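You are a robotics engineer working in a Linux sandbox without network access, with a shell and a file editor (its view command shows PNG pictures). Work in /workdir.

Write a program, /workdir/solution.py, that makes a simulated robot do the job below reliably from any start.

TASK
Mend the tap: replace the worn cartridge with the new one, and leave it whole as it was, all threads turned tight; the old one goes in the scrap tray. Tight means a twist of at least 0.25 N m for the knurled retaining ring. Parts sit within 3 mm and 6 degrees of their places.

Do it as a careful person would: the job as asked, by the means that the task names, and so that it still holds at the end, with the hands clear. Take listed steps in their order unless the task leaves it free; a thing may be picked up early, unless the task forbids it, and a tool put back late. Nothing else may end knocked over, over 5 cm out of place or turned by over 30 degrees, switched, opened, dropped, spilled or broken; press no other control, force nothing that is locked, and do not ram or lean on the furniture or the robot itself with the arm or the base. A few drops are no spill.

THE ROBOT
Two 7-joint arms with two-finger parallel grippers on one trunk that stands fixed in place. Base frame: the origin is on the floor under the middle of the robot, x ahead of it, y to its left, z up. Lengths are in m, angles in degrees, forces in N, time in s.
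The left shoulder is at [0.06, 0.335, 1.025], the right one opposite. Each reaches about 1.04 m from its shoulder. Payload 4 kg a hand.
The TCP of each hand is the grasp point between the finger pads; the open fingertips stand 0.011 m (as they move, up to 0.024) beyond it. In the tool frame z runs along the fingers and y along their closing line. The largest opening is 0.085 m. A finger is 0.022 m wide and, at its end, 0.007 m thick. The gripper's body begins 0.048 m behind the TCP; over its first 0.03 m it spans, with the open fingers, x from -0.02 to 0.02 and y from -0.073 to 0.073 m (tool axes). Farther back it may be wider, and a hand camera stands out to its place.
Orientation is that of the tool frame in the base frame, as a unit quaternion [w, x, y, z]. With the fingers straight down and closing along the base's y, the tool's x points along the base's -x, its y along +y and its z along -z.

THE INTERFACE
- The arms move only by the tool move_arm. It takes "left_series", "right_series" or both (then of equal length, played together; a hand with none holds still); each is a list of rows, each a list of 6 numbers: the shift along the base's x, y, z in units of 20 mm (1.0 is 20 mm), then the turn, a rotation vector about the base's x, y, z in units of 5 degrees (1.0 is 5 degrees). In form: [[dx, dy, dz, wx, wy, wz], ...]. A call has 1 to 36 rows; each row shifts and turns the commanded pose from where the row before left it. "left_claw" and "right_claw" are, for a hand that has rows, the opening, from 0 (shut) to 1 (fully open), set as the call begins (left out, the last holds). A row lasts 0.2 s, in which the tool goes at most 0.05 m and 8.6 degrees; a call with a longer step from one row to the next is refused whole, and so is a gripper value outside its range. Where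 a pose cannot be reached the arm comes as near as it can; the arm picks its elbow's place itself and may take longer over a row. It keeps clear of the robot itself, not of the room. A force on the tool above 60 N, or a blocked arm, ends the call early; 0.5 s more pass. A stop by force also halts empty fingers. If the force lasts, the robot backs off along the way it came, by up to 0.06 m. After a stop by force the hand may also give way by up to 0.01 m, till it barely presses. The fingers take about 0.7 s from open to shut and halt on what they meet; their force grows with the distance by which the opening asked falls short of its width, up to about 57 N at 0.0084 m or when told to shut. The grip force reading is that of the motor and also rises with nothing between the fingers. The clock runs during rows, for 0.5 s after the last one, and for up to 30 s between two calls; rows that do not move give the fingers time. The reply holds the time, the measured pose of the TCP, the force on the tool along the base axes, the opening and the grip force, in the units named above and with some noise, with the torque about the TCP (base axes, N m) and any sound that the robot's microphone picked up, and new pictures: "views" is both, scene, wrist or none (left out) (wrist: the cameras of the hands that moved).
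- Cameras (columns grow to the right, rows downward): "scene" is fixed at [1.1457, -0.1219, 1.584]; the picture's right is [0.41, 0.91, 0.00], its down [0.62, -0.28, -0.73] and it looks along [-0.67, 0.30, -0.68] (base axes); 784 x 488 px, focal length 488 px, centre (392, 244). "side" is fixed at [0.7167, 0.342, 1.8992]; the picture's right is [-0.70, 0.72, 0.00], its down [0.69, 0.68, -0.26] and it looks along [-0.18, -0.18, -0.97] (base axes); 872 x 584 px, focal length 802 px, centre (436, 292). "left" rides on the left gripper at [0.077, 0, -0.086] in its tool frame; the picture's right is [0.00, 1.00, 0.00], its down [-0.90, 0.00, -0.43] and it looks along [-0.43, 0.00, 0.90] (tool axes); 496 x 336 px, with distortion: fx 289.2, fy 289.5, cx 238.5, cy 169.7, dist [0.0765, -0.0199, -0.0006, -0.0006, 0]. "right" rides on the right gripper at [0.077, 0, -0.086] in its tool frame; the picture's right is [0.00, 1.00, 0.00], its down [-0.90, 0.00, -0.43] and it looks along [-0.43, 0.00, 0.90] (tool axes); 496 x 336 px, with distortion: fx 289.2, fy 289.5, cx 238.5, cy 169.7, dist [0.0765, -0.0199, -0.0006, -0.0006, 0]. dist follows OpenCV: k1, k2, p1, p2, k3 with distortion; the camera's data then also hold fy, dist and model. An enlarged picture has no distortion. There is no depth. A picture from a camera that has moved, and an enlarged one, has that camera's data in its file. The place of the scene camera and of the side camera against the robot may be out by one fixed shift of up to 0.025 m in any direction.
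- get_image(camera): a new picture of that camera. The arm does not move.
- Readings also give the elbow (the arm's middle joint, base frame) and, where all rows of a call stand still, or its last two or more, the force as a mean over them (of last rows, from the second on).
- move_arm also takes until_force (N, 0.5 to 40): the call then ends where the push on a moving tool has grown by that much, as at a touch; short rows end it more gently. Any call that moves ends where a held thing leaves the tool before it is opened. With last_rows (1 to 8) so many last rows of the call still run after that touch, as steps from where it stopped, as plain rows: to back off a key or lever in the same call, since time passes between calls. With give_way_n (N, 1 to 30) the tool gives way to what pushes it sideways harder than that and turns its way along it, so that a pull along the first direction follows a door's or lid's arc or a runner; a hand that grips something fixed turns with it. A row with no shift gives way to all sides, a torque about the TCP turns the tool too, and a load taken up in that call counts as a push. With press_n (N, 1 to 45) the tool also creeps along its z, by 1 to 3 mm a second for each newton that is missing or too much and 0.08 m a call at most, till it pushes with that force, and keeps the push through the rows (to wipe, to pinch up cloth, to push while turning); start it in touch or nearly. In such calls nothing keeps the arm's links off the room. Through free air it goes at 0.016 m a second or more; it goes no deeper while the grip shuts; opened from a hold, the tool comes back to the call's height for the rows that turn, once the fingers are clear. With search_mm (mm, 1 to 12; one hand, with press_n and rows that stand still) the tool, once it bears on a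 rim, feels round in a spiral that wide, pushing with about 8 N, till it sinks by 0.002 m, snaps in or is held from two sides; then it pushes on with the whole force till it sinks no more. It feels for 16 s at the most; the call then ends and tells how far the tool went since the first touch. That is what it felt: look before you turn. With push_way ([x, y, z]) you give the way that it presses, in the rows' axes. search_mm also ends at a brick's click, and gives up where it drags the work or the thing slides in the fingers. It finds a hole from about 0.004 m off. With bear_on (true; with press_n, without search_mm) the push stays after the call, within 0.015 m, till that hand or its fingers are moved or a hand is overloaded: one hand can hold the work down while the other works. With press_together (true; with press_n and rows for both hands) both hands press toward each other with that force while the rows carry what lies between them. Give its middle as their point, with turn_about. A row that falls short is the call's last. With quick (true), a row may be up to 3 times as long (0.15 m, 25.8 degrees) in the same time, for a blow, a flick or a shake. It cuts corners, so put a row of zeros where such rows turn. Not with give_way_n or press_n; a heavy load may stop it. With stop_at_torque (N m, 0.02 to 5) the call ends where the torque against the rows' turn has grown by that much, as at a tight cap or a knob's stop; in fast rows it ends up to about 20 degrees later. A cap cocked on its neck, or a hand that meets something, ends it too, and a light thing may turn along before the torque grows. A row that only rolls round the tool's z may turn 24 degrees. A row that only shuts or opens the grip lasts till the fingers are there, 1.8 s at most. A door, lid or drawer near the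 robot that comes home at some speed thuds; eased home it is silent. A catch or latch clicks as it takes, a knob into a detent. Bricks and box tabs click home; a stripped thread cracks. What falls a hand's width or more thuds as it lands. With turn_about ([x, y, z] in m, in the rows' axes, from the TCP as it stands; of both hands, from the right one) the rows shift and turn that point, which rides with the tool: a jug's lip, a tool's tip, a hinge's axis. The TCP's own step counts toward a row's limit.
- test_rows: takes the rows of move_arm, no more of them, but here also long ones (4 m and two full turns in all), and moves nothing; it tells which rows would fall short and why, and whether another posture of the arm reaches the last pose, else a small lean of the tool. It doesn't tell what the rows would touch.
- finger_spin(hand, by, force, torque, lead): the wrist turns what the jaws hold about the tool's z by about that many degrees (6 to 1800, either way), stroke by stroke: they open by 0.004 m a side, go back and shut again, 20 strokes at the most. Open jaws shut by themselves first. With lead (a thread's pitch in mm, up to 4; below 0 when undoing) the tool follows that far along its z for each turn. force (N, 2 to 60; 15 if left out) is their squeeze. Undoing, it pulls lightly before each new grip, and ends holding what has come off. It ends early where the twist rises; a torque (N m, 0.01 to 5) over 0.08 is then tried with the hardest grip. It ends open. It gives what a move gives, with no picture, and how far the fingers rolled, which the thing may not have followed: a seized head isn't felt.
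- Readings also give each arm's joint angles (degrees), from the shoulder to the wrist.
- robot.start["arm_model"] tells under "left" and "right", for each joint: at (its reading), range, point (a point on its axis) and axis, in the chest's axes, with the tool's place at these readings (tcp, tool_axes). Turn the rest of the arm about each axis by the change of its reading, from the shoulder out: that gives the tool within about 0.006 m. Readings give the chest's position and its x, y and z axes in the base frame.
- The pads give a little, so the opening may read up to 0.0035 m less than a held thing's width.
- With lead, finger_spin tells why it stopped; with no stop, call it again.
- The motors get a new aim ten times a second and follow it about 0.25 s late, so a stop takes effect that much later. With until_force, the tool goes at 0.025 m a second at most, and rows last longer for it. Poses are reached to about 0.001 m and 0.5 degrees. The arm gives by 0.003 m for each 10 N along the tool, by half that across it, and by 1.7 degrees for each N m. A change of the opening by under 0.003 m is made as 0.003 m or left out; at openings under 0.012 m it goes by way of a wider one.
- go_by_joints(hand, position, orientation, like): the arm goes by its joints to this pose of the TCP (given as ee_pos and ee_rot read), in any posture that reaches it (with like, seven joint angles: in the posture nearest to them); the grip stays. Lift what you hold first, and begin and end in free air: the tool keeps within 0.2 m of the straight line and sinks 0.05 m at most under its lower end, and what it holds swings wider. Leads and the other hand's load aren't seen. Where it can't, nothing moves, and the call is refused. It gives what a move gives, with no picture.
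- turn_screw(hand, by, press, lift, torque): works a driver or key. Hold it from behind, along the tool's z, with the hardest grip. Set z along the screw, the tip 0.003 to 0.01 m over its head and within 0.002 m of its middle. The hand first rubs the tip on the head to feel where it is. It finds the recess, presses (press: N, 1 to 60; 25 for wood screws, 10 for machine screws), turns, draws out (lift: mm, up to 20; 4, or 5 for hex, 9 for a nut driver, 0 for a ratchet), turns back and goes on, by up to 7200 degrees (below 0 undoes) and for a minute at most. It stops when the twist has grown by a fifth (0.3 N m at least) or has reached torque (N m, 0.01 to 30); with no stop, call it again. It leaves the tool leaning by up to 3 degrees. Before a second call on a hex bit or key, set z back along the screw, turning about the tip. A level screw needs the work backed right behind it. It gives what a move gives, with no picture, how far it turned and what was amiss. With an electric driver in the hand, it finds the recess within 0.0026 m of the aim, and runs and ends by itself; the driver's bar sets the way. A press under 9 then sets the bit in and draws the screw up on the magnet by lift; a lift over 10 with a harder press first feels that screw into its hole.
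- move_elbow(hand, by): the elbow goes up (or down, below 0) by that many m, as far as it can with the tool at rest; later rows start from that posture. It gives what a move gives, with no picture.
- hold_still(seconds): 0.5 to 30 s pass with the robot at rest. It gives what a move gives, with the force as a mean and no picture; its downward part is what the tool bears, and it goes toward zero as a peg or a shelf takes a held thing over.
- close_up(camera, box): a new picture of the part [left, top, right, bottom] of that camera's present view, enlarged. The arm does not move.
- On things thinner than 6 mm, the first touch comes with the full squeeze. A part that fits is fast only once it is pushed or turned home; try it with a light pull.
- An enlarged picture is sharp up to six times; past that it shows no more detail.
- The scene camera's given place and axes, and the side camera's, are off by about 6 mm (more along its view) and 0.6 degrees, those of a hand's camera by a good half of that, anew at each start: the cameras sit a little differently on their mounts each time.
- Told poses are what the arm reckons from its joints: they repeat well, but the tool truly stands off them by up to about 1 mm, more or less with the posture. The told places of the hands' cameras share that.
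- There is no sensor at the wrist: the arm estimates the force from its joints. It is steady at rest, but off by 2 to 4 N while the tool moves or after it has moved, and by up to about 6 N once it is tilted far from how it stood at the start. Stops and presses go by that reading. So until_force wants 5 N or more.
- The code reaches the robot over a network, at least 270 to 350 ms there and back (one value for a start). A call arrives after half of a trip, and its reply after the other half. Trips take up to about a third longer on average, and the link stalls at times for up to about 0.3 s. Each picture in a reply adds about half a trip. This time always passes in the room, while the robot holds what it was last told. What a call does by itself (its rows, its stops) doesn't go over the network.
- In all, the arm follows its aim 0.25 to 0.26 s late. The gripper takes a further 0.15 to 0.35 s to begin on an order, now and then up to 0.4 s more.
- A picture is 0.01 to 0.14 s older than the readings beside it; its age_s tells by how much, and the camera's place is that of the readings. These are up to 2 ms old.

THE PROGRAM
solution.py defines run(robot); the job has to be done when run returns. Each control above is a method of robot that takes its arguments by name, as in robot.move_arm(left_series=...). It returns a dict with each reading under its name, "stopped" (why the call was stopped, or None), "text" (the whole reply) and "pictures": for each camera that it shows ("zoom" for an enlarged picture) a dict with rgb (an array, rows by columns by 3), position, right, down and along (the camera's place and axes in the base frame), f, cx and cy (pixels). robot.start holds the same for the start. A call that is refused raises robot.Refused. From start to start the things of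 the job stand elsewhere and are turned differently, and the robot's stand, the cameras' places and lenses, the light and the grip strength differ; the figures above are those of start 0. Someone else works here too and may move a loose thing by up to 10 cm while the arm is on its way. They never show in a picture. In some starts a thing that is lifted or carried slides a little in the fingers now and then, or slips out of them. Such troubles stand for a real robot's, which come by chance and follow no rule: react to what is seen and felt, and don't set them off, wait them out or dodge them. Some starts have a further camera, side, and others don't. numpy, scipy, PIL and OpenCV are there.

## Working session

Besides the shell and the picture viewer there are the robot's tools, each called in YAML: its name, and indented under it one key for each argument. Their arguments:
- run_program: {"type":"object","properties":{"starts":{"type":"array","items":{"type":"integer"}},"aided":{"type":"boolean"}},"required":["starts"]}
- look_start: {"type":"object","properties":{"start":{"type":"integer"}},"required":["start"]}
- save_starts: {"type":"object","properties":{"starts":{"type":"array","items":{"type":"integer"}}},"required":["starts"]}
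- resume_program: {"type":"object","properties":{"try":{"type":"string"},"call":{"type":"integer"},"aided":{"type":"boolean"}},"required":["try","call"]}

Start 0 reads:
clock: 0.0
left_ee_pos: [0.3531, 0.4125, 1.2]
left_ee_rot: [0.0, 0.0, 1.0, 0.0]
left_ft_force: [0.1, -0.1, 0.0]
left_wrist_torque: [0.0, -0.02, 0.0]
left_width: 0.0853
left_grip_force: 0.1
left_joint angles: [-5.1, -0.8, 10.7, 79.0, 0.1, 101.7, -164.2]
left_elbow: [0.0551, 0.3349, 1.446]
right_ee_pos: [0.4583, -0.0308, 1.1632]
right_ee_rot: [-0.003, 0.002, 1.0, 0.001]
right_ft_force: [-0.1, 0.0, -0.1]
right_wrist_torque: [0.01, 0.0, -0.01]
right_width: 0.0853
right_grip_force: 0.1
right_joint angles: [33.8, 27.6, -5.9, 48.8, 2.6, 103.9, 141.2]
right_elbow: [0.2249, -0.2259, 1.3981]
chest position: [-0.0001, 0.0, 1.0248]
chest axes: [[1.0, 0.0, 0.0], [0.0, 1.0, 0.0], [0.0, 0.0, 1.0]]
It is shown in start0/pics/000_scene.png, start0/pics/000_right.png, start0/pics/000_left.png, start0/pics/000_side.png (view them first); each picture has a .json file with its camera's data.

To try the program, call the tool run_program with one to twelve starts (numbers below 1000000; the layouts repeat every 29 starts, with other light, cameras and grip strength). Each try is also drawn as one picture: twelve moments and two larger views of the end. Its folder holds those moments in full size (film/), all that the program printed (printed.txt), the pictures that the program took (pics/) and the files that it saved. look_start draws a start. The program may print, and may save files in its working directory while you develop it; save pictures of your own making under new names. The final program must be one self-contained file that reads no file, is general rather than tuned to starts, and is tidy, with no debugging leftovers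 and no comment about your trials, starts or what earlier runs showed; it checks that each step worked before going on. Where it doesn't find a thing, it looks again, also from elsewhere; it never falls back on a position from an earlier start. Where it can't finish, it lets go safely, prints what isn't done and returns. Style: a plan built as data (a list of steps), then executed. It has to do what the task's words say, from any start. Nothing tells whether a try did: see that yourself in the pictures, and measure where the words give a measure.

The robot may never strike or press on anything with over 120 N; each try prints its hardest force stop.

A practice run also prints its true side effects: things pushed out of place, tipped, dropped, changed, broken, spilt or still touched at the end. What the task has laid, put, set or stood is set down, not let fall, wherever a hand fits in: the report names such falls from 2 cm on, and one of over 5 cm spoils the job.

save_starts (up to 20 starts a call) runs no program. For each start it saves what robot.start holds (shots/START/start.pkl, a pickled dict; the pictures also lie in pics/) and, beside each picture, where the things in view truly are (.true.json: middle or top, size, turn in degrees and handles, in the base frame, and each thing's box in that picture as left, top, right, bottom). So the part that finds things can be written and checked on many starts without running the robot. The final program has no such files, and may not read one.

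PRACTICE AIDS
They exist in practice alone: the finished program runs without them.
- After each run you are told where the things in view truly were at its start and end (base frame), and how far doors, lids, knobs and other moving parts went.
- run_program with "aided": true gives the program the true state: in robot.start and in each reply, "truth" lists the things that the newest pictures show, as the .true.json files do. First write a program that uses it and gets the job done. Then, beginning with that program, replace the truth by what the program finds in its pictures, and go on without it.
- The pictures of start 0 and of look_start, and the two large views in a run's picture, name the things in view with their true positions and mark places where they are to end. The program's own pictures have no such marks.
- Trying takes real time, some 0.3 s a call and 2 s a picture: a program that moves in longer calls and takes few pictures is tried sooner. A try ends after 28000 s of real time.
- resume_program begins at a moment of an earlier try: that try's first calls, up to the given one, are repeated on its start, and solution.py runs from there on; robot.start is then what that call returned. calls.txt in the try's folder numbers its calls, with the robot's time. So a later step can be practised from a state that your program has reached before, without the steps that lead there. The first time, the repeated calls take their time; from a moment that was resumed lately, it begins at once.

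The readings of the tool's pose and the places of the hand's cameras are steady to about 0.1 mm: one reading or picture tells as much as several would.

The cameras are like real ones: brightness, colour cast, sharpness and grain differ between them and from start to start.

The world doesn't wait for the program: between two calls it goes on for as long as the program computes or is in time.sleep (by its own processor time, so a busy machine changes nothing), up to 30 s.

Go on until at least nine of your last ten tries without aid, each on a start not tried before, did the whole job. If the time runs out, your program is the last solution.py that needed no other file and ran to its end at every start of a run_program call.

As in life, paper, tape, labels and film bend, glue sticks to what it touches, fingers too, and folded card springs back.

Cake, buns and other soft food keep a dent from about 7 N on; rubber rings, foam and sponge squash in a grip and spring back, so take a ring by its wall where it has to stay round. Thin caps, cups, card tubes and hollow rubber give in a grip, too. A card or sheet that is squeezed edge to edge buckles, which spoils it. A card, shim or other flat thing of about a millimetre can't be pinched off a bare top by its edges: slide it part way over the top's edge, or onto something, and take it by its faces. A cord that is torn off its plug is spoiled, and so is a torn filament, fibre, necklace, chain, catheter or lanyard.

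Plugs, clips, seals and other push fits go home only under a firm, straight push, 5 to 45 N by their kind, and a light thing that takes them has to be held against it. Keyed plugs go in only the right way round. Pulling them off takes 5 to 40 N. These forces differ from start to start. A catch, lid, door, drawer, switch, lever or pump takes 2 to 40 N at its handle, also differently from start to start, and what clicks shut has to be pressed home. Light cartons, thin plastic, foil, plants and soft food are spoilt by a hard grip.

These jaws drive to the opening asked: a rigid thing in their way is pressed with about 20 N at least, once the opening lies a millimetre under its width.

```bash
cd /workdir; ls -laR . | head -60; nproc; python3 -V; cat start0/pics/*.json
```

```text
.:
total 16
drwxr-xr-x  4 agent agent 4096 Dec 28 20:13 .
drwxr-xr-x 22 root  root  4096 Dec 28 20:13 ..
drwxr-xr-x  2 agent agent 4096 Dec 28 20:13 pics
drwxr-xr-x  3 agent agent 4096 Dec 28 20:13 start0

./pics:
total 8
drwxr-xr-x 2 agent agent 4096 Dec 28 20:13 .
drwxr-xr-x 4 agent agent 4096 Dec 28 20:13 ..

./start0:
total 12
drwxr-xr-x 3 agent agent 4096 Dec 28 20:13 .
drwxr-xr-x 4 agent agent 4096 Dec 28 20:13 ..
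drwxr-xr-x 2 agent agent 4096 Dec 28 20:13 pics

./start0/pics:
total 1792
drwxr-xr-x 2 agent agent   4096 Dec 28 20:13 .
drwxr-xr-x 3 agent agent   4096 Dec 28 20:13 ..
-rw-r--r-- 1 agent agent    276 Jan  1  1970 000_left.json
-rw-r--r-- 1 agent agent 273989 Jan  1  1970 000_left.png
-rw-r--r-- 1 agent agent    277 Jan  1  1970 000_right.json
-rw-r--r-- 1 agent agent 251737 Jan  1  1970 000_right.png
-rw-r--r-- 1 agent agent    196 Jan  1  1970 000_scene.json
-rw-r--r-- 1 agent agent 641176 Jan  1  1970 000_scene.png
-rw-r--r-- 1 agent agent    197 Jan  1  1970 000_side.json
-rw-r--r-- 1 agent agent 635460 Jan  1  1970 000_side.png
2
Python 3.13.15
{"position": [0.2767, 0.4121, 1.2851], "right": [-0.0003, 1.0, -0.0012], "down": [0.9033, 0.0008, 0.4291], "along": [0.4291, -0.001, -0.9033], "f": 289.2, "cx": 238.5, "cy": 169.7, "fy": 289.5, "dist": [0.0765, -0.0199, -0.0006, -0.0006, 0], "model": "radial", "age_s": 0.076}{"position": [0.3811, -0.0314, 1.2506], "right": [0.0047, 1.0, 0.0009], "down": [0.9055, -0.0046, 0.4244], "along": [0.4244, -0.0013, -0.9055], "f": 289.2, "cx": 238.5, "cy": 169.7, "fy": 289.5, "dist": [0.0765, -0.0199, -0.0006, -0.0006, 0], "model": "radial", "age_s": 0.094}{"position": [1.1457, -0.1219, 1.584], "right": [0.4065, 0.9137, 0.0], "down": [0.6225, -0.2769, -0.732], "along": [-0.6688, 0.2975, -0.6813], "f": 487.9, "cx": 392.0, "cy": 244.0, "age_s": 0.084}{"position": [0.7167, 0.342, 1.8992], "right": [-0.6988, 0.7153, 0.0], "down": [0.6913, 0.6753, -0.2571], "along": [-0.1839, -0.1797, -0.9664], "f": 802.3, "cx": 436.0, "cy": 292.0, "age_s": 0.092}
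```

View /workdir/start0/pics/000_scene.png

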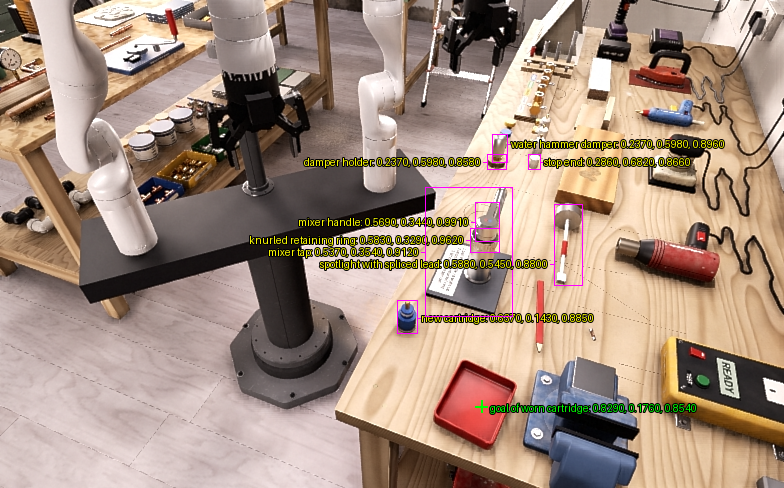

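View /workdir/start0/pics/000_right.png

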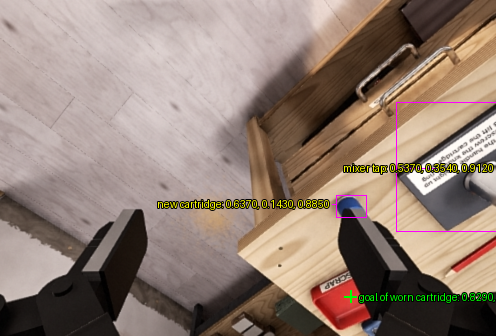

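View /workdir/start0/pics/000_left.png

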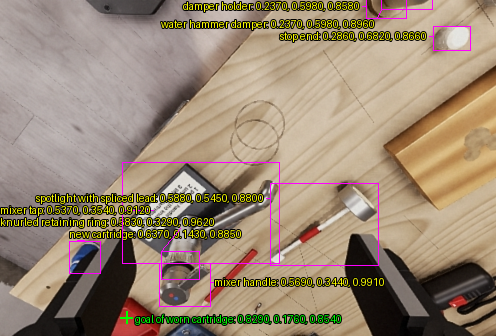

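View /workdir/start0/pics/000_side.png

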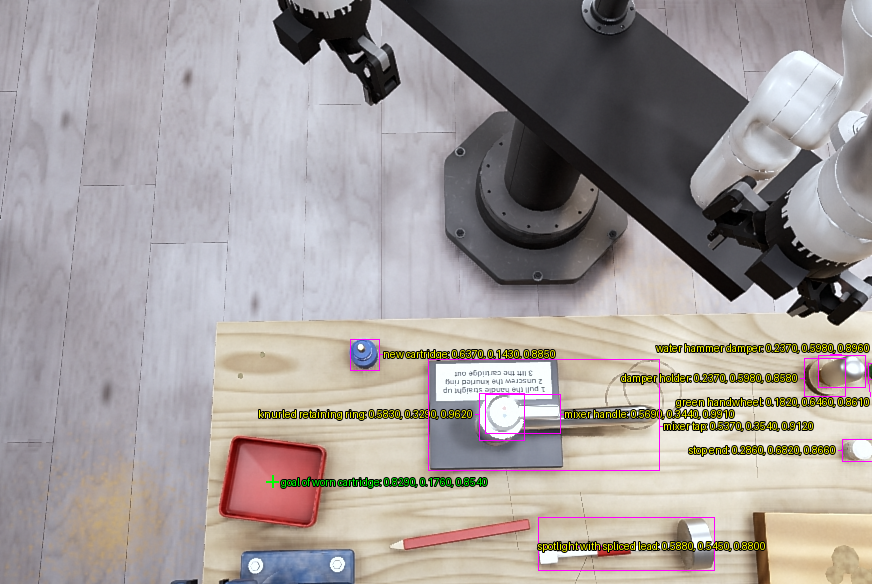

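save_starts:
  starts: [0,1,2,3,4,5,6,7,8,9,10,11,12,13,14,15,16,17,18,19]

```text
shots/0: start.pkl, pics/000_scene.true.json, pics/000_right.true.json, pics/000_left.true.json, pics/000_side.true.json
shots/1: start.pkl, pics/000_scene.true.json, pics/000_right.true.json, pics/000_left.true.json, pics/000_side.true.json
shots/2: start.pkl, pics/000_scene.true.json, pics/000_right.true.json, pics/000_left.true.json, pics/000_side.true.json
shots/3: start.pkl, pics/000_scene.true.json, pics/000_right.true.json, pics/000_left.true.json, pics/000_side.true.json
shots/4: start.pkl, pics/000_scene.true.json, pics/000_right.true.json, pics/000_left.true.json, pics/000_side.true.json
shots/5: start.pkl, pics/000_scene.true.json, pics/000_right.true.json, pics/000_left.true.json, pics/000_side.true.json
shots/6: start.pkl, pics/000_scene.true.json, pics/000_right.true.json, pics/000_left.true.json, pics/000_side.true.json
shots/7: start.pkl, pics/000_scene.true.json, pics/000_right.true.json, pics/000_left.true.json, pics/000_side.true.json
shots/8: start.pkl, pics/000_scene.true.json, pics/000_right.true.json, pics/000_left.true.json, pics/000_side.true.json
shots/9: start.pkl, pics/000_scene.true.json, pics/000_right.true.json, pics/000_left.true.json, pics/000_side.true.json
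shots/10: start.pkl, pics/000_scene.true.json, pics/000_right.true.json, pics/000_left.true.json, pics/000_side.true.json
shots/11: start.pkl, pics/000_scene.true.json, pics/000_right.true.json, pics/000_left.true.json, pics/000_side.true.json
shots/12: start.pkl, pics/000_scene.true.json, pics/000_right.true.json, pics/000_left.true.json, pics/000_side.true.json
shots/13: start.pkl, pics/000_scene.true.json, pics/000_right.true.json, pics/000_left.true.json, pics/000_side.true.json
shots/14: start.pkl, pics/000_scene.true.json, pics/000_right.true.json, pics/000_left.true.json, pics/000_side.true.json
shots/15: start.pkl, pics/000_scene.true.json, pics/000_right.true.json, pics/000_left.true.json, pics/000_side.true.json
shots/16: start.pkl, pics/000_scene.true.json, pics/000_right.true.json, pics/000_left.true.json, pics/000_side.true.json
shots/17: start.pkl, pics/000_scene.true.json, pics/000_right.true.json, pics/000_left.true.json, pics/000_side.true.json
shots/18: start.pkl, pics/000_scene.true.json, pics/000_right.true.json, pics/000_left.true.json, pics/000_side.true.json
shots/19: start.pkl, pics/000_scene.true.json, pics/000_right.true.json, pics/000_left.true.json, pics/000_side.true.json
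```

```bash
cd /workdir; ls shots/0 shots/0/pics; cat shots/0/pics/000_scene.true.json; echo; python3 -c "
import pickle
s=pickle.load(open('shots/0/start.pkl','rb'))
for k,v in s.items():
    if k=='pictures':
        for c,p in v.items(): print(c,{a:(b if a!='rgb' else b.shape) for a,b in p.items()})
    else: print(k,':',v)
"
```

```text
shots/0:
pics
start.pkl

shots/0/pics:
000_left.json
000_left.png
000_left.true.json
000_right.json
000_right.png
000_right.true.json
000_scene.json
000_scene.png
000_scene.true.json
000_side.json
000_side.png
000_side.true.json
{"time_s": 0.0, "things": [{"name": "new cartridge", "centre": [0.637, 0.143, 0.885], "size": [0.035, 0.035, 0.071], "yaw": -108.0, "tilt": 0, "foot_top_z": [0.85, 0.921], "box": [397, 300, 417, 333]}, {"name": "knurled retaining ring", "centre": [0.583, 0.329, 0.962], "size": [0.051, 0.051, 0.02], "yaw": -45.0, "tilt": 0, "foot_top_z": [0.952, 0.972], "box": [470, 228, 499, 252]}, {"name": "mixer handle", "centre": [0.569, 0.344, 0.991], "size": [0.082, 0.04, 0.034], "yaw": -45.0, "tilt": 0, "foot_top_z": [0.974, 1.008], "box": [475, 202, 499, 241]}, {"name": "mixer tap scrap", "top": [0.829, 0.176, 0.854], "size": [0.114, 0.094], "yaw": -53.0}, {"name": "water hammer damper", "centre": [0.237, 0.598, 0.896], "size": [0.032, 0.032, 0.083], "yaw": -45.0, "tilt": 0, "foot_top_z": [0.854, 0.937], "box": [492, 134, 507, 162]}, {"name": "mixer tap", "centre": [0.537, 0.354, 0.912], "size": [0.272, 0.14, 0.124], "yaw": -45.0, "tilt": 0, "foot_top_z": [0.85, 0.974], "box": [425, 187, 512, 316]}, {"name": "damper holder", "centre": [0.237, 0.598, 0.858], "size": [0.048, 0.048, 0.016], "yaw": -45.0, "tilt": 0, "foot_top_z": [0.85, 0.866], "box": [487, 154, 506, 169]}, {"name": "spotlight with spliced lead", "centre":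 [0.588, 0.545, 0.88], "size": [0.201, 0.06, 0.06], "yaw": -41.0, "tilt": 0, "foot_top_z": [0.85, 0.91], "box": [554, 204, 582, 285]}, {"name": "stop end", "centre": [0.286, 0.682, 0.866], "size": [0.025, 0.025, 0.032], "yaw": -45.0, "tilt": 0, "foot_top_z": [0.85, 0.882], "box": [528, 154, 540, 169]}, {"name": "green handwheel", "centre": [0.182, 0.646, 0.861], "size": [0.034, 0.034, 0.023], "yaw": -45.0, "tilt": 0, "foot_top_z": [0.85, 0.873]}]}
stopped : None
text : clock: 0.0
left_ee_pos: [0.3531, 0.4125, 1.2]
left_ee_rot: [0.0, 0.0, 1.0, 0.0]
left_ft_force: [0.1, -0.1, 0.0]
left_wrist_torque: [0.0, -0.02, 0.0]
left_width: 0.0853
left_grip_force: 0.1
left_joint angles: [-5.1, -0.8, 10.7, 79.0, 0.1, 101.7, -164.2]
left_elbow: [0.0551, 0.3349, 1.446]
right_ee_pos: [0.4583, -0.0308, 1.1632]
right_ee_rot: [-0.003, 0.002, 1.0, 0.001]
right_ft_force: [-0.1, 0.0, -0.1]
right_wrist_torque: [0.01, 0.0, -0.01]
right_width: 0.0853
right_grip_force: 0.1
right_joint angles: [33.8, 27.6, -5.9, 48.8, 2.6, 103.9, 141.2]
right_elbow: [0.2249, -0.2259, 1.3981]
chest position: [-0.0001, 0.0, 1.0248]
chest axes: [[1.0, 0.0, 0.0], [0.0, 1.0, 0.0], [0.0, 0.0, 1.0]]
clock : 0.0
left_ee_pos : [0.3531, 0.4125, 1.2]
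left_ee_rot : [0.0, 0.0, 1.0, 0.0]
left_ft_force : [0.1, -0.1, 0.0]
left_wrist_torque : [0.0, -0.02, 0.0]
left_width : 0.0853
left_grip_force : 0.1
left_joint angles : [-5.1, -0.8, 10.7, 79.0, 0.1, 101.7, -164.2]
left_elbow : [0.0551, 0.3349, 1.446]
right_ee_pos : [0.4583, -0.0308, 1.1632]
right_ee_rot : [-0.003, 0.002, 1.0, 0.001]
right_ft_force : [-0.1, 0.0, -0.1]
right_wrist_torque : [0.01, 0.0, -0.01]
right_width : 0.0853
right_grip_force : 0.1
right_joint angles : [33.8, 27.6, -5.9, 48.8, 2.6, 103.9, 141.2]
right_elbow : [0.2249, -0.2259, 1.3981]
chest position : [-0.0001, 0.0, 1.0248]
chest axes : [[1.0, 0.0, 0.0], [0.0, 1.0, 0.0], [0.0, 0.0, 1.0]]
scene {'position': array([ 1.1457, -0.1219,  1.584 ]), 'right': array([0.4065, 0.9137, 0.    ]), 'down': array([ 0.6225, -0.2769, -0.732 ]), 'along': array([-0.6688,  0.2975, -0.6813]), 'f': 487.9, 'cx': 392.0, 'cy': 244.0, 'age_s': 0.084, 'rgb': (488, 784, 3)}
right {'position': array([ 0.3811, -0.0314,  1.2506]), 'right': array([4.7e-03, 1.0e+00, 9.0e-04]), 'down': array([ 0.9055, -0.0046,  0.4244]), 'along': array([ 0.4244, -0.0013, -0.9055]), 'f': 289.2, 'cx': 238.5, 'cy': 169.7, 'fy': 289.5, 'dist': array([ 0.0765, -0.0199, -0.0006, -0.0006,  0.    ]), 'model': 'radial', 'age_s': 0.094, 'rgb': (336, 496, 3)}
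left {'position': array([0.2767, 0.4121, 1.2851]), 'right': array([-3.0e-04,  1.0e+00, -1.2e-03]), 'down': array([9.033e-01, 8.000e-04, 4.291e-01]), 'along': array([ 0.4291, -0.001 , -0.9033]), 'f': 289.2, 'cx': 238.5, 'cy': 169.7, 'fy': 289.5, 'dist': array([ 0.0765, -0.0199, -0.0006, -0.0006,  0.    ]), 'model': 'radial', 'age_s': 0.076, 'rgb': (336, 496, 3)}
side {'position': array([0.7167, 0.342 , 1.8992]), 'right': array([-0.6988,  0.7153,  0.    ]), 'down': array([ 0.6913,  0.6753, -0.2571]), 'along': array([-0.1839, -0.1797, -0.9664]), 'f': 802.3, 'cx': 436.0, 'cy': 292.0, 'age_s': 0.092, 'rgb': (584, 872, 3)}
arm_model : {'left': {'at': [-5.12, -0.76, 10.69, 79.0, 0.1, 101.74, -164.15], 'range': [[-175.0, 175.0], [-126.0, 126.0], [-175.0, 175.0], [2.0, 145.0], [-175.0, 175.0], [-117.0, 117.0], [-175.0, 175.0]], 'point': [[0.06, 0.33, -0.1284], [0.0595, 0.3354, 0.0], [0.0562, 0.3415, 0.2104], [0.0551, 0.3351, 0.4207], [0.2532, 0.3846, 0.4632], [0.353, 0.4128, 0.4847], [0.3531, 0.4125, 0.3173]], 'axis': [[0.0, 0.0, -1.0], [-0.0893, 0.996, 0.0], [-0.0132, -0.0012, 0.9999], [-0.2724, 0.9622, -0.0025], [0.9419, 0.2672, 0.2035], [-0.2727, 0.9621, -0.0008], [0.0002, -0.0008, -1.0]], 'slides': [False, False, False, False, False, False, False], 'tcp': [0.3531, 0.4124, 0.1752], 'tool_axes': [[-1.0, 0.0004, -0.0002], [0.0004, 1.0, -0.0008], [0.0002, -0.0008, -1.0]]}, 'right': {'at': [33.83, 27.62, -5.92, 48.78, 2.6, 103.88, 141.24], 'range': [[-175.0, 175.0], [-126.0, 126.0], [-175.0, 175.0], [2.0, 145.0], [-175.0, 175.0], [-117.0, 117.0], [-175.0, 175.0]], 'point': [[0.06, -0.33, -0.1284], [0.063, -0.3345, 0.0], [0.1475, -0.2855, 0.1864], [0.2245, -0.2262, 0.3731], [0.3792, -0.0955, 0.4229], [0.4597, -0.0314, 0.448], [0.4588, -0.0311, 0.2805]], 'axis': [[0.0, 0.0, 1.0], [-0.5568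, 0.8307, 0.0], [-0.385, -0.2581, -0.8861], [-0.6297, 0.7753, 0.0478], [-0.7612, -0.6036, -0.2371], [-0.6221, 0.783, 0.0038], [0.0046, -0.0012, 1.0]], 'slides': [False, False, False, False, False, False, False], 'tcp': [0.4582, -0.0309, 0.1385], 'tool_axes': [[-1.0, 0.005, 0.0046], [0.005, 1.0, 0.0012], [-0.0046, 0.0012, -1.0]]}}
```

```bash
cd /workdir; cat > /tmp/summ.py <<'E'
import pickle,json,glob,os,sys
import numpy as np
for i in sorted(int(x) for x in os.listdir('shots')):
    s=pickle.load(open(f'shots/{i}/start.pkl','rb'))
    th={}
    for f in glob.glob(f'shots/{i}/pics/*.true.json'):
        for t in json.load(open(f))['things']: th[t['name']]=t
    print(i,list(s['pictures']),'L',s['left_ee_pos'],'R',s['right_ee_pos'],'chest',s['chest position'], 'scene',s['pictures']['scene']['position'],s['pictures']['scene']['f'],s['pictures']['scene']['rgb'].shape)
    for n in ['new cartridge','knurled retaining ring','mixer handle','mixer tap','mixer tap scrap']:
        t=th.get(n)
        if t: print('    ',n,t.get('centre',t.get('top')),t['size'],t['yaw'],t.get('foot_top_z'))
        else: print('    ',n,None)
    print('     others',[n for n in th if n not in ['new cartridge','knurled retaining ring','mixer handle','mixer tap','mixer tap scrap']])
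E
python3 /tmp/summ.py
```

```text
0 ['scene', 'right', 'left', 'side'] L [0.3531, 0.4125, 1.2] R [0.4583, -0.0308, 1.1632] chest [-0.0001, 0.0, 1.0248] scene [ 1.1457 -0.1219  1.584 ] 487.9 (488, 784, 3)
     new cartridge [0.637, 0.143, 0.885] [0.035, 0.035, 0.071] -108.0 [0.85, 0.921]
     knurled retaining ring [0.583, 0.329, 0.962] [0.051, 0.051, 0.02] -45.0 [0.952, 0.972]
     mixer handle [0.569, 0.344, 0.991] [0.082, 0.04, 0.034] -45.0 [0.974, 1.008]
     mixer tap [0.537, 0.354, 0.912] [0.272, 0.14, 0.124] -45.0 [0.85, 0.974]
     mixer tap scrap [0.829, 0.176, 0.854] [0.114, 0.094] -53.0 None
     others ['water hammer damper', 'damper holder', 'spotlight with spliced lead', 'stop end', 'green handwheel']
1 ['scene', 'right', 'left', 'side'] L [0.2948, 0.2331, 1.2522] R [0.4595, -0.0124, 1.1636] chest [-0.0, 0.0001, 1.0248] scene [0.759  0.589  1.5204] 670.4 (488, 784, 3)
     new cartridge [0.634, 0.036, 0.885] [0.035, 0.035, 0.071] 162.0 [0.85, 0.921]
     knurled retaining ring [0.545, 0.22, 0.962] [0.051, 0.051, 0.02] -90.0 [0.952, 0.972]
     mixer handle [0.545, 0.241, 0.991] [0.082, 0.04, 0.034] -90.0 [0.974, 1.008]
     mixer tap [0.53, 0.271, 0.912] [0.272, 0.14, 0.124] -90.0 [0.85, 0.974]
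     mixer tap scrap [0.49, -0.005, 0.854] [0.114, 0.094] 117.0 None
     others ['scrap tray', 'vice jaw', 'flat pencil', 'vice handle']
2 ['scene', 'right', 'left', 'side'] L [0.459, 0.0223, 1.1637] R [0.3443, -0.3051, 1.2275] chest [0.0002, 0.0001, 1.0246] scene [ 0.5383 -0.559   1.6687] 562.1 (488, 784, 3)
     new cartridge [0.347, -0.186, 0.885] [0.035, 0.035, 0.071] -13.0 [0.85, 0.921]
     knurled retaining ring [0.541, -0.088, 0.962] [0.051, 0.051, 0.02] -135.0 [0.952, 0.972]
     mixer handle [0.556, -0.073, 0.991] [0.082, 0.04, 0.034] -135.0 [0.974, 1.008]
     mixer tap [0.567, -0.041, 0.912] [0.272, 0.14, 0.124] -135.0 [0.85, 0.974]
     mixer tap scrap [0.39, -0.299, 0.854] [0.114, 0.094] -134.0 None
     others ['vice jaw', 'scrap tray', 'vice handle', 'flat pencil']
3 ['scene', 'right', 'left', 'side'] L [0.351, 0.1359, 1.1638] R [0.3541, -0.1267, 1.1631] chest [0.0001, -0.0001, 1.0249] scene [ 0.4746 -0.6204  1.4868] 516.6 (488, 784, 3)
     new cartridge [0.452, 0.021, 0.885] [0.035, 0.035, 0.071] 20.0 [0.85, 0.921]
     knurled retaining ring [0.612, 0.053, 0.962] [0.051, 0.051, 0.02] -135.0 [0.952, 0.972]
     mixer handle [0.626, 0.068, 0.991] [0.082, 0.04, 0.034] -135.0 [0.974, 1.008]
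     mixer tap [0.637, 0.1, 0.912] [0.272, 0.14, 0.124] -135.0 [0.85, 0.974]
     mixer tap scrap [0.464, -0.136, 0.854] [0.114, 0.094] -155.0 None
     others ['scrap tray', 'vice jaw', 'vice handle']
4 ['scene', 'right', 'left', 'side'] L [0.3483, 0.1418, 1.1631] R [0.3514, -0.1355, 1.1634] chest [-0.0001, 0.0, 1.0248] scene [ 0.6605 -0.6113  1.4567] 577.3 (488, 784, 3)
     new cartridge [0.352, -0.096, 0.885] [0.035, 0.035, 0.071] -146.0 [0.85, 0.921]
     knurled retaining ring [0.612, 0.053, 0.962] [0.051, 0.051, 0.02] -135.0 [0.952, 0.972]
     mixer handle [0.626, 0.068, 0.991] [0.082, 0.04, 0.034] -135.0 [0.974, 1.008]
     mixer tap [0.637, 0.1, 0.912] [0.272, 0.14, 0.124] -135.0 [0.85, 0.974]
     mixer tap scrap [0.471, -0.112, 0.854] [0.114, 0.094] -140.0 None
     others ['scrap tray', 'vice jaw', 'vice handle']
5 ['scene', 'right', 'left', 'side'] L [0.3802, 0.2584, 1.1894] R [0.3684, -0.0769, 1.1629] chest [-0.0001, 0.0, 1.0247] scene [ 1.1675 -0.4177  1.8376] 670.4 (488, 784, 3)
     new cartridge [0.505, -0.028, 0.885] [0.035, 0.035, 0.071] -85.0 [0.85, 0.921]
     knurled retaining ring [0.545, 0.12, 0.962] [0.051, 0.051, 0.02] -90.0 [0.952, 0.972]
     mixer handle [0.545, 0.141, 0.991] [0.082, 0.04, 0.034] -90.0 [0.974, 1.008]
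     mixer tap [0.53, 0.171, 0.912] [0.272, 0.14, 0.124] -90.0 [0.85, 0.974]
     mixer tap scrap [0.584, -0.14, 0.854] [0.114, 0.094] -89.0 None
     others ['scrap tray', 'water hammer damper']
6 ['scene', 'right', 'left', 'side'] L [0.4079, 0.3589, 1.1632] R [0.3762, 0.0009, 1.2295] chest [0.0002, 0.0003, 1.0248] scene [ 0.6947 -0.4593  1.4865] 506.1 (488, 784, 3)
     new cartridge [0.554, 0.126, 0.885] [0.035, 0.035, 0.071] 150.0 [0.85, 0.921]
     knurled retaining ring [0.595, 0.27, 0.962] [0.051, 0.051, 0.02] -90.0 [0.952, 0.972]
     mixer handle [0.595, 0.291, 0.991] [0.082, 0.04, 0.034] -90.0 [0.974, 1.008]
     mixer tap [0.58, 0.321, 0.912] [0.272, 0.14, 0.124] -90.0 [0.85, 0.974]
     mixer tap scrap [0.596, 0.015, 0.854] [0.114, 0.094] -82.0 None
     others ['scrap tray']
7 ['scene', 'right', 'left', 'side'] L [0.3132, 0.2069, 1.246] R [0.3587, -0.1128, 1.1637] chest [0.0002, 0.0001, 1.0248] scene [ 0.6579 -0.5271  1.446 ] 595.9 (488, 784, 3)
     new cartridge [0.466, 0.052, 0.885] [0.035, 0.035, 0.071] -52.0 [0.85, 0.921]
     knurled retaining ring [0.612, 0.124, 0.962] [0.051, 0.051, 0.02] -135.0 [0.952, 0.972]
     mixer handle [0.626, 0.139, 0.991] [0.082, 0.04, 0.034] -135.0 [0.974, 1.008]
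     mixer tap None
     mixer tap scrap [0.402, -0.032, 0.854] [0.114, 0.094] -141.0 None
     others ['scrap tray', 'vice jaw', 'vice handle']
8 ['scene', 'right', 'left', 'side'] L [0.2877, 0.2426, 1.2421] R [0.46, -0.0125, 1.1628] chest [0.0001, -0.0001, 1.0249] scene [0.9192 0.0845 1.6855] 608.9 (488, 784, 3)
     new cartridge [0.479, 0.098, 0.885] [0.035, 0.035, 0.071] -163.0 [0.85, 0.921]
     knurled retaining ring [0.545, 0.22, 0.962] [0.051, 0.051, 0.02] -90.0 [0.952, 0.972]
     mixer handle [0.545, 0.241, 0.991] [0.082, 0.04, 0.034] -90.0 [0.974, 1.008]
     mixer tap [0.53, 0.271, 0.912] [0.272, 0.14, 0.124] -90.0 [0.85, 0.974]
     mixer tap scrap [0.577, -0.049, 0.854] [0.114, 0.094] -99.0 None
     others ['scrap tray', 'vice jaw', 'flat pencil', 'vice handle']
9 ['scene', 'right', 'left', 'side'] L [0.4598, 0.0039, 1.1623] R [0.3733, -0.3949, 1.1631] chest [0.0001, 0.0001, 1.0247] scene [ 0.8341 -0.8554  1.5674] 484.7 (488, 784, 3)
     new cartridge [0.636, -0.357, 0.885] [0.035, 0.035, 0.071] -103.0 [0.85, 0.921]
     knurled retaining ring [0.645, -0.23, 0.962] [0.051, 0.051, 0.02] -90.0 [0.952, 0.972]
     mixer handle [0.645, -0.209, 0.991] [0.082, 0.04, 0.034] -90.0 [0.974, 1.008]
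     mixer tap [0.63, -0.179, 0.912] [0.272, 0.14, 0.124] -90.0 [0.85, 0.974]
     mixer tap scrap [0.643, -0.496, 0.854] [0.114, 0.094] -83.0 None
     others ['water hammer damper', 'damper holder', 'scrap tray', 'green handwheel', 'stop end', 'spotlight with spliced lead']
10 ['scene', 'right', 'left', 'side'] L [0.4603, -0.0022, 1.1639] R [0.3835, -0.3849, 1.1635] chest [0.0, -0.0001, 1.025] scene [ 0.3436 -0.8612  1.5967] 558.9 (488, 784, 3)
     new cartridge [0.452, -0.307, 0.885] [0.035, 0.035, 0.071] -41.0 [0.85, 0.921]
     knurled retaining ring [0.545, -0.18, 0.962] [0.051, 0.051, 0.02] -90.0 [0.952, 0.972]
     mixer handle [0.545, -0.159, 0.991] [0.082, 0.04, 0.034] -90.0 [0.974, 1.008]
     mixer tap [0.53, -0.129, 0.912] [0.272, 0.14, 0.124] -90.0 [0.85, 0.974]
     mixer tap scrap [0.541, -0.434, 0.854] [0.114, 0.094] -77.0 None
     others ['scrap tray', 'water hammer damper', 'spotlight with spliced lead', 'damper holder', 'stop end', 'flat pencil', 'green handwheel']
11 ['scene', 'right', 'left', 'side'] L [0.3077, 0.2168, 1.2257] R [0.3603, -0.1082, 1.1636] chest [0.0002, 0.0002, 1.0247] scene [ 0.7691 -0.865   1.6854] 670.4 (488, 784, 3)
     new cartridge [0.584, 0.036, 0.885] [0.035, 0.035, 0.071] -158.0 [0.85, 0.921]
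     knurled retaining ring [0.595, 0.17, 0.962] [0.051, 0.051, 0.02] -90.0 [0.952, 0.972]
     mixer handle [0.595, 0.191, 0.991] [0.082, 0.04, 0.034] -90.0 [0.974, 1.008]
     mixer tap [0.58, 0.221, 0.912] [0.272, 0.14, 0.124] -90.0 [0.85, 0.974]
     mixer tap scrap [0.588, -0.104, 0.854] [0.114, 0.094] -113.0 None
     others ['scrap tray']
12 ['scene', 'right', 'left', 'side'] L [0.393, 0.3757, 1.1631] R [0.4593, -0.0054, 1.1631] chest [-0.0001, 0.0, 1.0248] scene [ 0.9075 -0.3981  1.5462] 599.7 (488, 784, 3)
     new cartridge [0.683, 0.076, 0.885] [0.035, 0.035, 0.071] -4.0 [0.85, 0.921]
     knurled retaining ring [0.583, 0.329, 0.962] [0.051, 0.051, 0.02] -45.0 [0.952, 0.972]
     mixer handle [0.569, 0.344, 0.991] [0.082, 0.04, 0.034] -45.0 [0.974, 1.008]
     mixer tap [0.537, 0.354, 0.912] [0.272, 0.14, 0.124] -45.0 [0.85, 0.974]
     mixer tap scrap [0.803, 0.17, 0.854] [0.114, 0.094] -68.0 None
     others ['water hammer damper', 'spotlight with spliced lead', 'damper holder', 'stop end', 'flat pencil']
13 ['scene', 'right', 'left', 'side'] L [0.4559, -0.0593, 1.1628] R [0.3672, -0.4003, 1.1638] chest [-0.0, -0.0, 1.0248] scene [ 0.4687 -0.8767  1.6727] 557.9 (488, 784, 3)
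     new cartridge [0.529, -0.45, 0.885] [0.035, 0.035, 0.071] 68.0 [0.85, 0.921]
     knurled retaining ring [0.595, -0.23, 0.962] [0.051, 0.051, 0.02] -90.0 [0.952, 0.972]
     mixer handle [0.595, -0.209, 0.991] [0.082, 0.04, 0.034] -90.0 [0.974, 1.008]
     mixer tap [0.58, -0.179, 0.912] [0.272, 0.14, 0.124] -90.0 [0.85, 0.974]
     mixer tap scrap [0.649, -0.511, 0.854] [0.114, 0.094] -160.0 None
     others ['water hammer damper', 'spotlight with spliced lead', 'damper holder', 'scrap tray']
14 ['scene', 'right', 'left', 'side'] L [0.3674, 0.0829, 1.1626] R [0.4037, -0.22, 1.1632] chest [-0.0001, 0.0001, 1.0248] scene [-0.0689 -0.3895  1.5963] 572.4 (488, 784, 3)
     new cartridge [0.351, -0.044, 0.885] [0.035, 0.035, 0.071] -66.0 [0.85, 0.921]
     knurled retaining ring [0.541, -0.018, 0.962] [0.051, 0.051, 0.02] -135.0 [0.952, 0.972]
     mixer handle [0.556, -0.003, 0.991] [0.082, 0.04, 0.034] -135.0 [0.974, 1.008]
     mixer tap [0.567, 0.029, 0.912] [0.272, 0.14, 0.124] -135.0 [0.85, 0.974]
     mixer tap scrap [0.385, -0.187, 0.854] [0.114, 0.094] 27.0 None
     others ['scrap tray', 'vice jaw', 'vice handle', 'flat pencil', '13 amp plug fuse', 'appliance test button']
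15 ['scene', 'right', 'left', 'side'] L [0.3356, 0.3155, 1.2212] R [0.4593, 0.0001, 1.1631] chest [-0.0, 0.0, 1.0249] scene [0.86   0.5442 1.683 ] 670.4 (488, 784, 3)
     new cartridge [0.562, 0.124, 0.885] [0.035, 0.035, 0.071] 122.0 [0.85, 0.921]
     knurled retaining ring [0.645, 0.32, 0.962] [0.051, 0.051, 0.02] -90.0 [0.952, 0.972]
     mixer handle [0.645, 0.341, 0.991] [0.082, 0.04, 0.034] -90.0 [0.974, 1.008]
     mixer tap None
     mixer tap scrap [0.682, 0.078, 0.854] [0.114, 0.094] -69.0 None
     others ['scrap tray']
16 ['scene', 'right', 'left', 'side'] L [0.315, 0.2055, 1.1979] R [0.3602, -0.1073, 1.1632] chest [0.0001, -0.0, 1.0248] scene [0.7451 0.5954 1.4517] 670.4 (488, 784, 3)
     new cartridge [0.56, -0.002, 0.885] [0.035, 0.035, 0.071] 27.0 [0.85, 0.921]
     knurled retaining ring [0.612, 0.124, 0.962] [0.051, 0.051, 0.02] -135.0 [0.952, 0.972]
     mixer handle [0.626, 0.139, 0.991] [0.082, 0.04, 0.034] -135.0 [0.974, 1.008]
     mixer tap [0.637, 0.171, 0.912] [0.272, 0.14, 0.124] -135.0 [0.85, 0.974]
     mixer tap scrap [0.417, -0.065, 0.854] [0.114, 0.094] -170.0 None
     others ['scrap tray', 'vice jaw', 'vice handle']
17 ['scene', 'right', 'left', 'side'] L [0.3566, 0.1214, 1.1637] R [0.3537, -0.1285, 1.163] chest [0.0002, -0.0, 1.0246] scene [ 0.8377 -0.3073  1.6987] 518.1 (488, 784, 3)
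     new cartridge [0.505, -0.211, 0.885] [0.035, 0.035, 0.071] -147.0 [0.85, 0.921]
     knurled retaining ring [0.595, 0.07, 0.962] [0.051, 0.051, 0.02] -90.0 [0.952, 0.972]
     mixer handle [0.595, 0.091, 0.991] [0.082, 0.04, 0.034] -90.0 [0.974, 1.008]
     mixer tap [0.58, 0.121, 0.912] [0.272, 0.14, 0.124] -90.0 [0.85, 0.974]
     mixer tap scrap [0.623, -0.152, 0.854] [0.114, 0.094] 97.0 None
     others ['scrap tray']
18 ['scene', 'right', 'left', 'side'] L [0.429, 0.3344, 1.1635] R [0.4574, -0.0534, 1.1635] chest [0.0001, -0.0001, 1.025] scene [0.7685 0.3506 1.6644] 670.4 (488, 784, 3)
     new cartridge [0.471, -0.06, 0.885] [0.035, 0.035, 0.071] -63.0 [0.85, 0.921]
     knurled retaining ring [0.545, 0.22, 0.962] [0.051, 0.051, 0.02] -90.0 [0.952, 0.972]
     mixer handle [0.545, 0.241, 0.991] [0.082, 0.04, 0.034] -90.0 [0.974, 1.008]
     mixer tap [0.53, 0.271, 0.912] [0.272, 0.14, 0.124] -90.0 [0.85, 0.974]
     mixer tap scrap [0.54, 0.049, 0.854] [0.114, 0.094] 1.0 None
     others ['scrap tray', 'vice jaw', 'spotlight with spliced lead', 'water hammer damper', 'vice handle', 'flat pencil', 'damper holder']
19 ['scene', 'right', 'left', 'side'] L [0.4596, 0.0162, 1.1627] R [0.3898, -0.3785, 1.1632] chest [0.0001, -0.0002, 1.0248] scene [ 0.7405 -0.8159  1.5696] 488.5 (488, 784, 3)
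     new cartridge [0.522, -0.254, 0.885] [0.035, 0.035, 0.071] 88.0 [0.85, 0.921]
     knurled retaining ring [0.595, -0.13, 0.962] [0.051, 0.051, 0.02] -90.0 [0.952, 0.972]
     mixer handle [0.595, -0.109, 0.991] [0.082, 0.04, 0.034] -90.0 [0.974, 1.008]
     mixer tap [0.58, -0.079, 0.912] [0.272, 0.14, 0.124] -90.0 [0.85, 0.974]
     mixer tap scrap [0.621, -0.409, 0.854] [0.114, 0.094] -104.0 None
     others ['scrap tray', 'water hammer damper', 'spotlight with spliced lead', 'damper holder']
```

```bash
cd /workdir; mkdir -p /tmp/v; cat > /tmp/mont.py <<'E'
import pickle,sys,cv2,numpy as np
def mont(ims,cols,W,H):
    out=np.zeros((H*((len(ims)+cols-1)//cols),W*cols,3),np.uint8)
    for k,(n,im) in enumerate(ims):
        s=min(W/im.shape[1],H/im.shape[0]); im=cv2.resize(im,None,fx=s,fy=s,interpolation=cv2.INTER_AREA if s<1 else cv2.INTER_CUBIC)[:H,:W]
        im=im.copy(); cv2.putText(im,str(n),(4,18),0,0.6,(255,255,0),2)
        out[k//cols*H:k//cols*H+im.shape[0],k%cols*W:k%cols*W+im.shape[1]]=im
    return out
if __name__=='__main__':
  for a in (0,6,12):
    ims=[(i,pickle.load(open(f'shots/{i}/start.pkl','rb'))['pictures']['scene']['rgb']) for i in range(a+1,a+7)]
    cv2.imwrite(f'/tmp/v/m{a}.png',mont(ims,2,784,500)[:,:,::-1])
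E
python3 /tmp/mont.py
```

```text
(no output)
```

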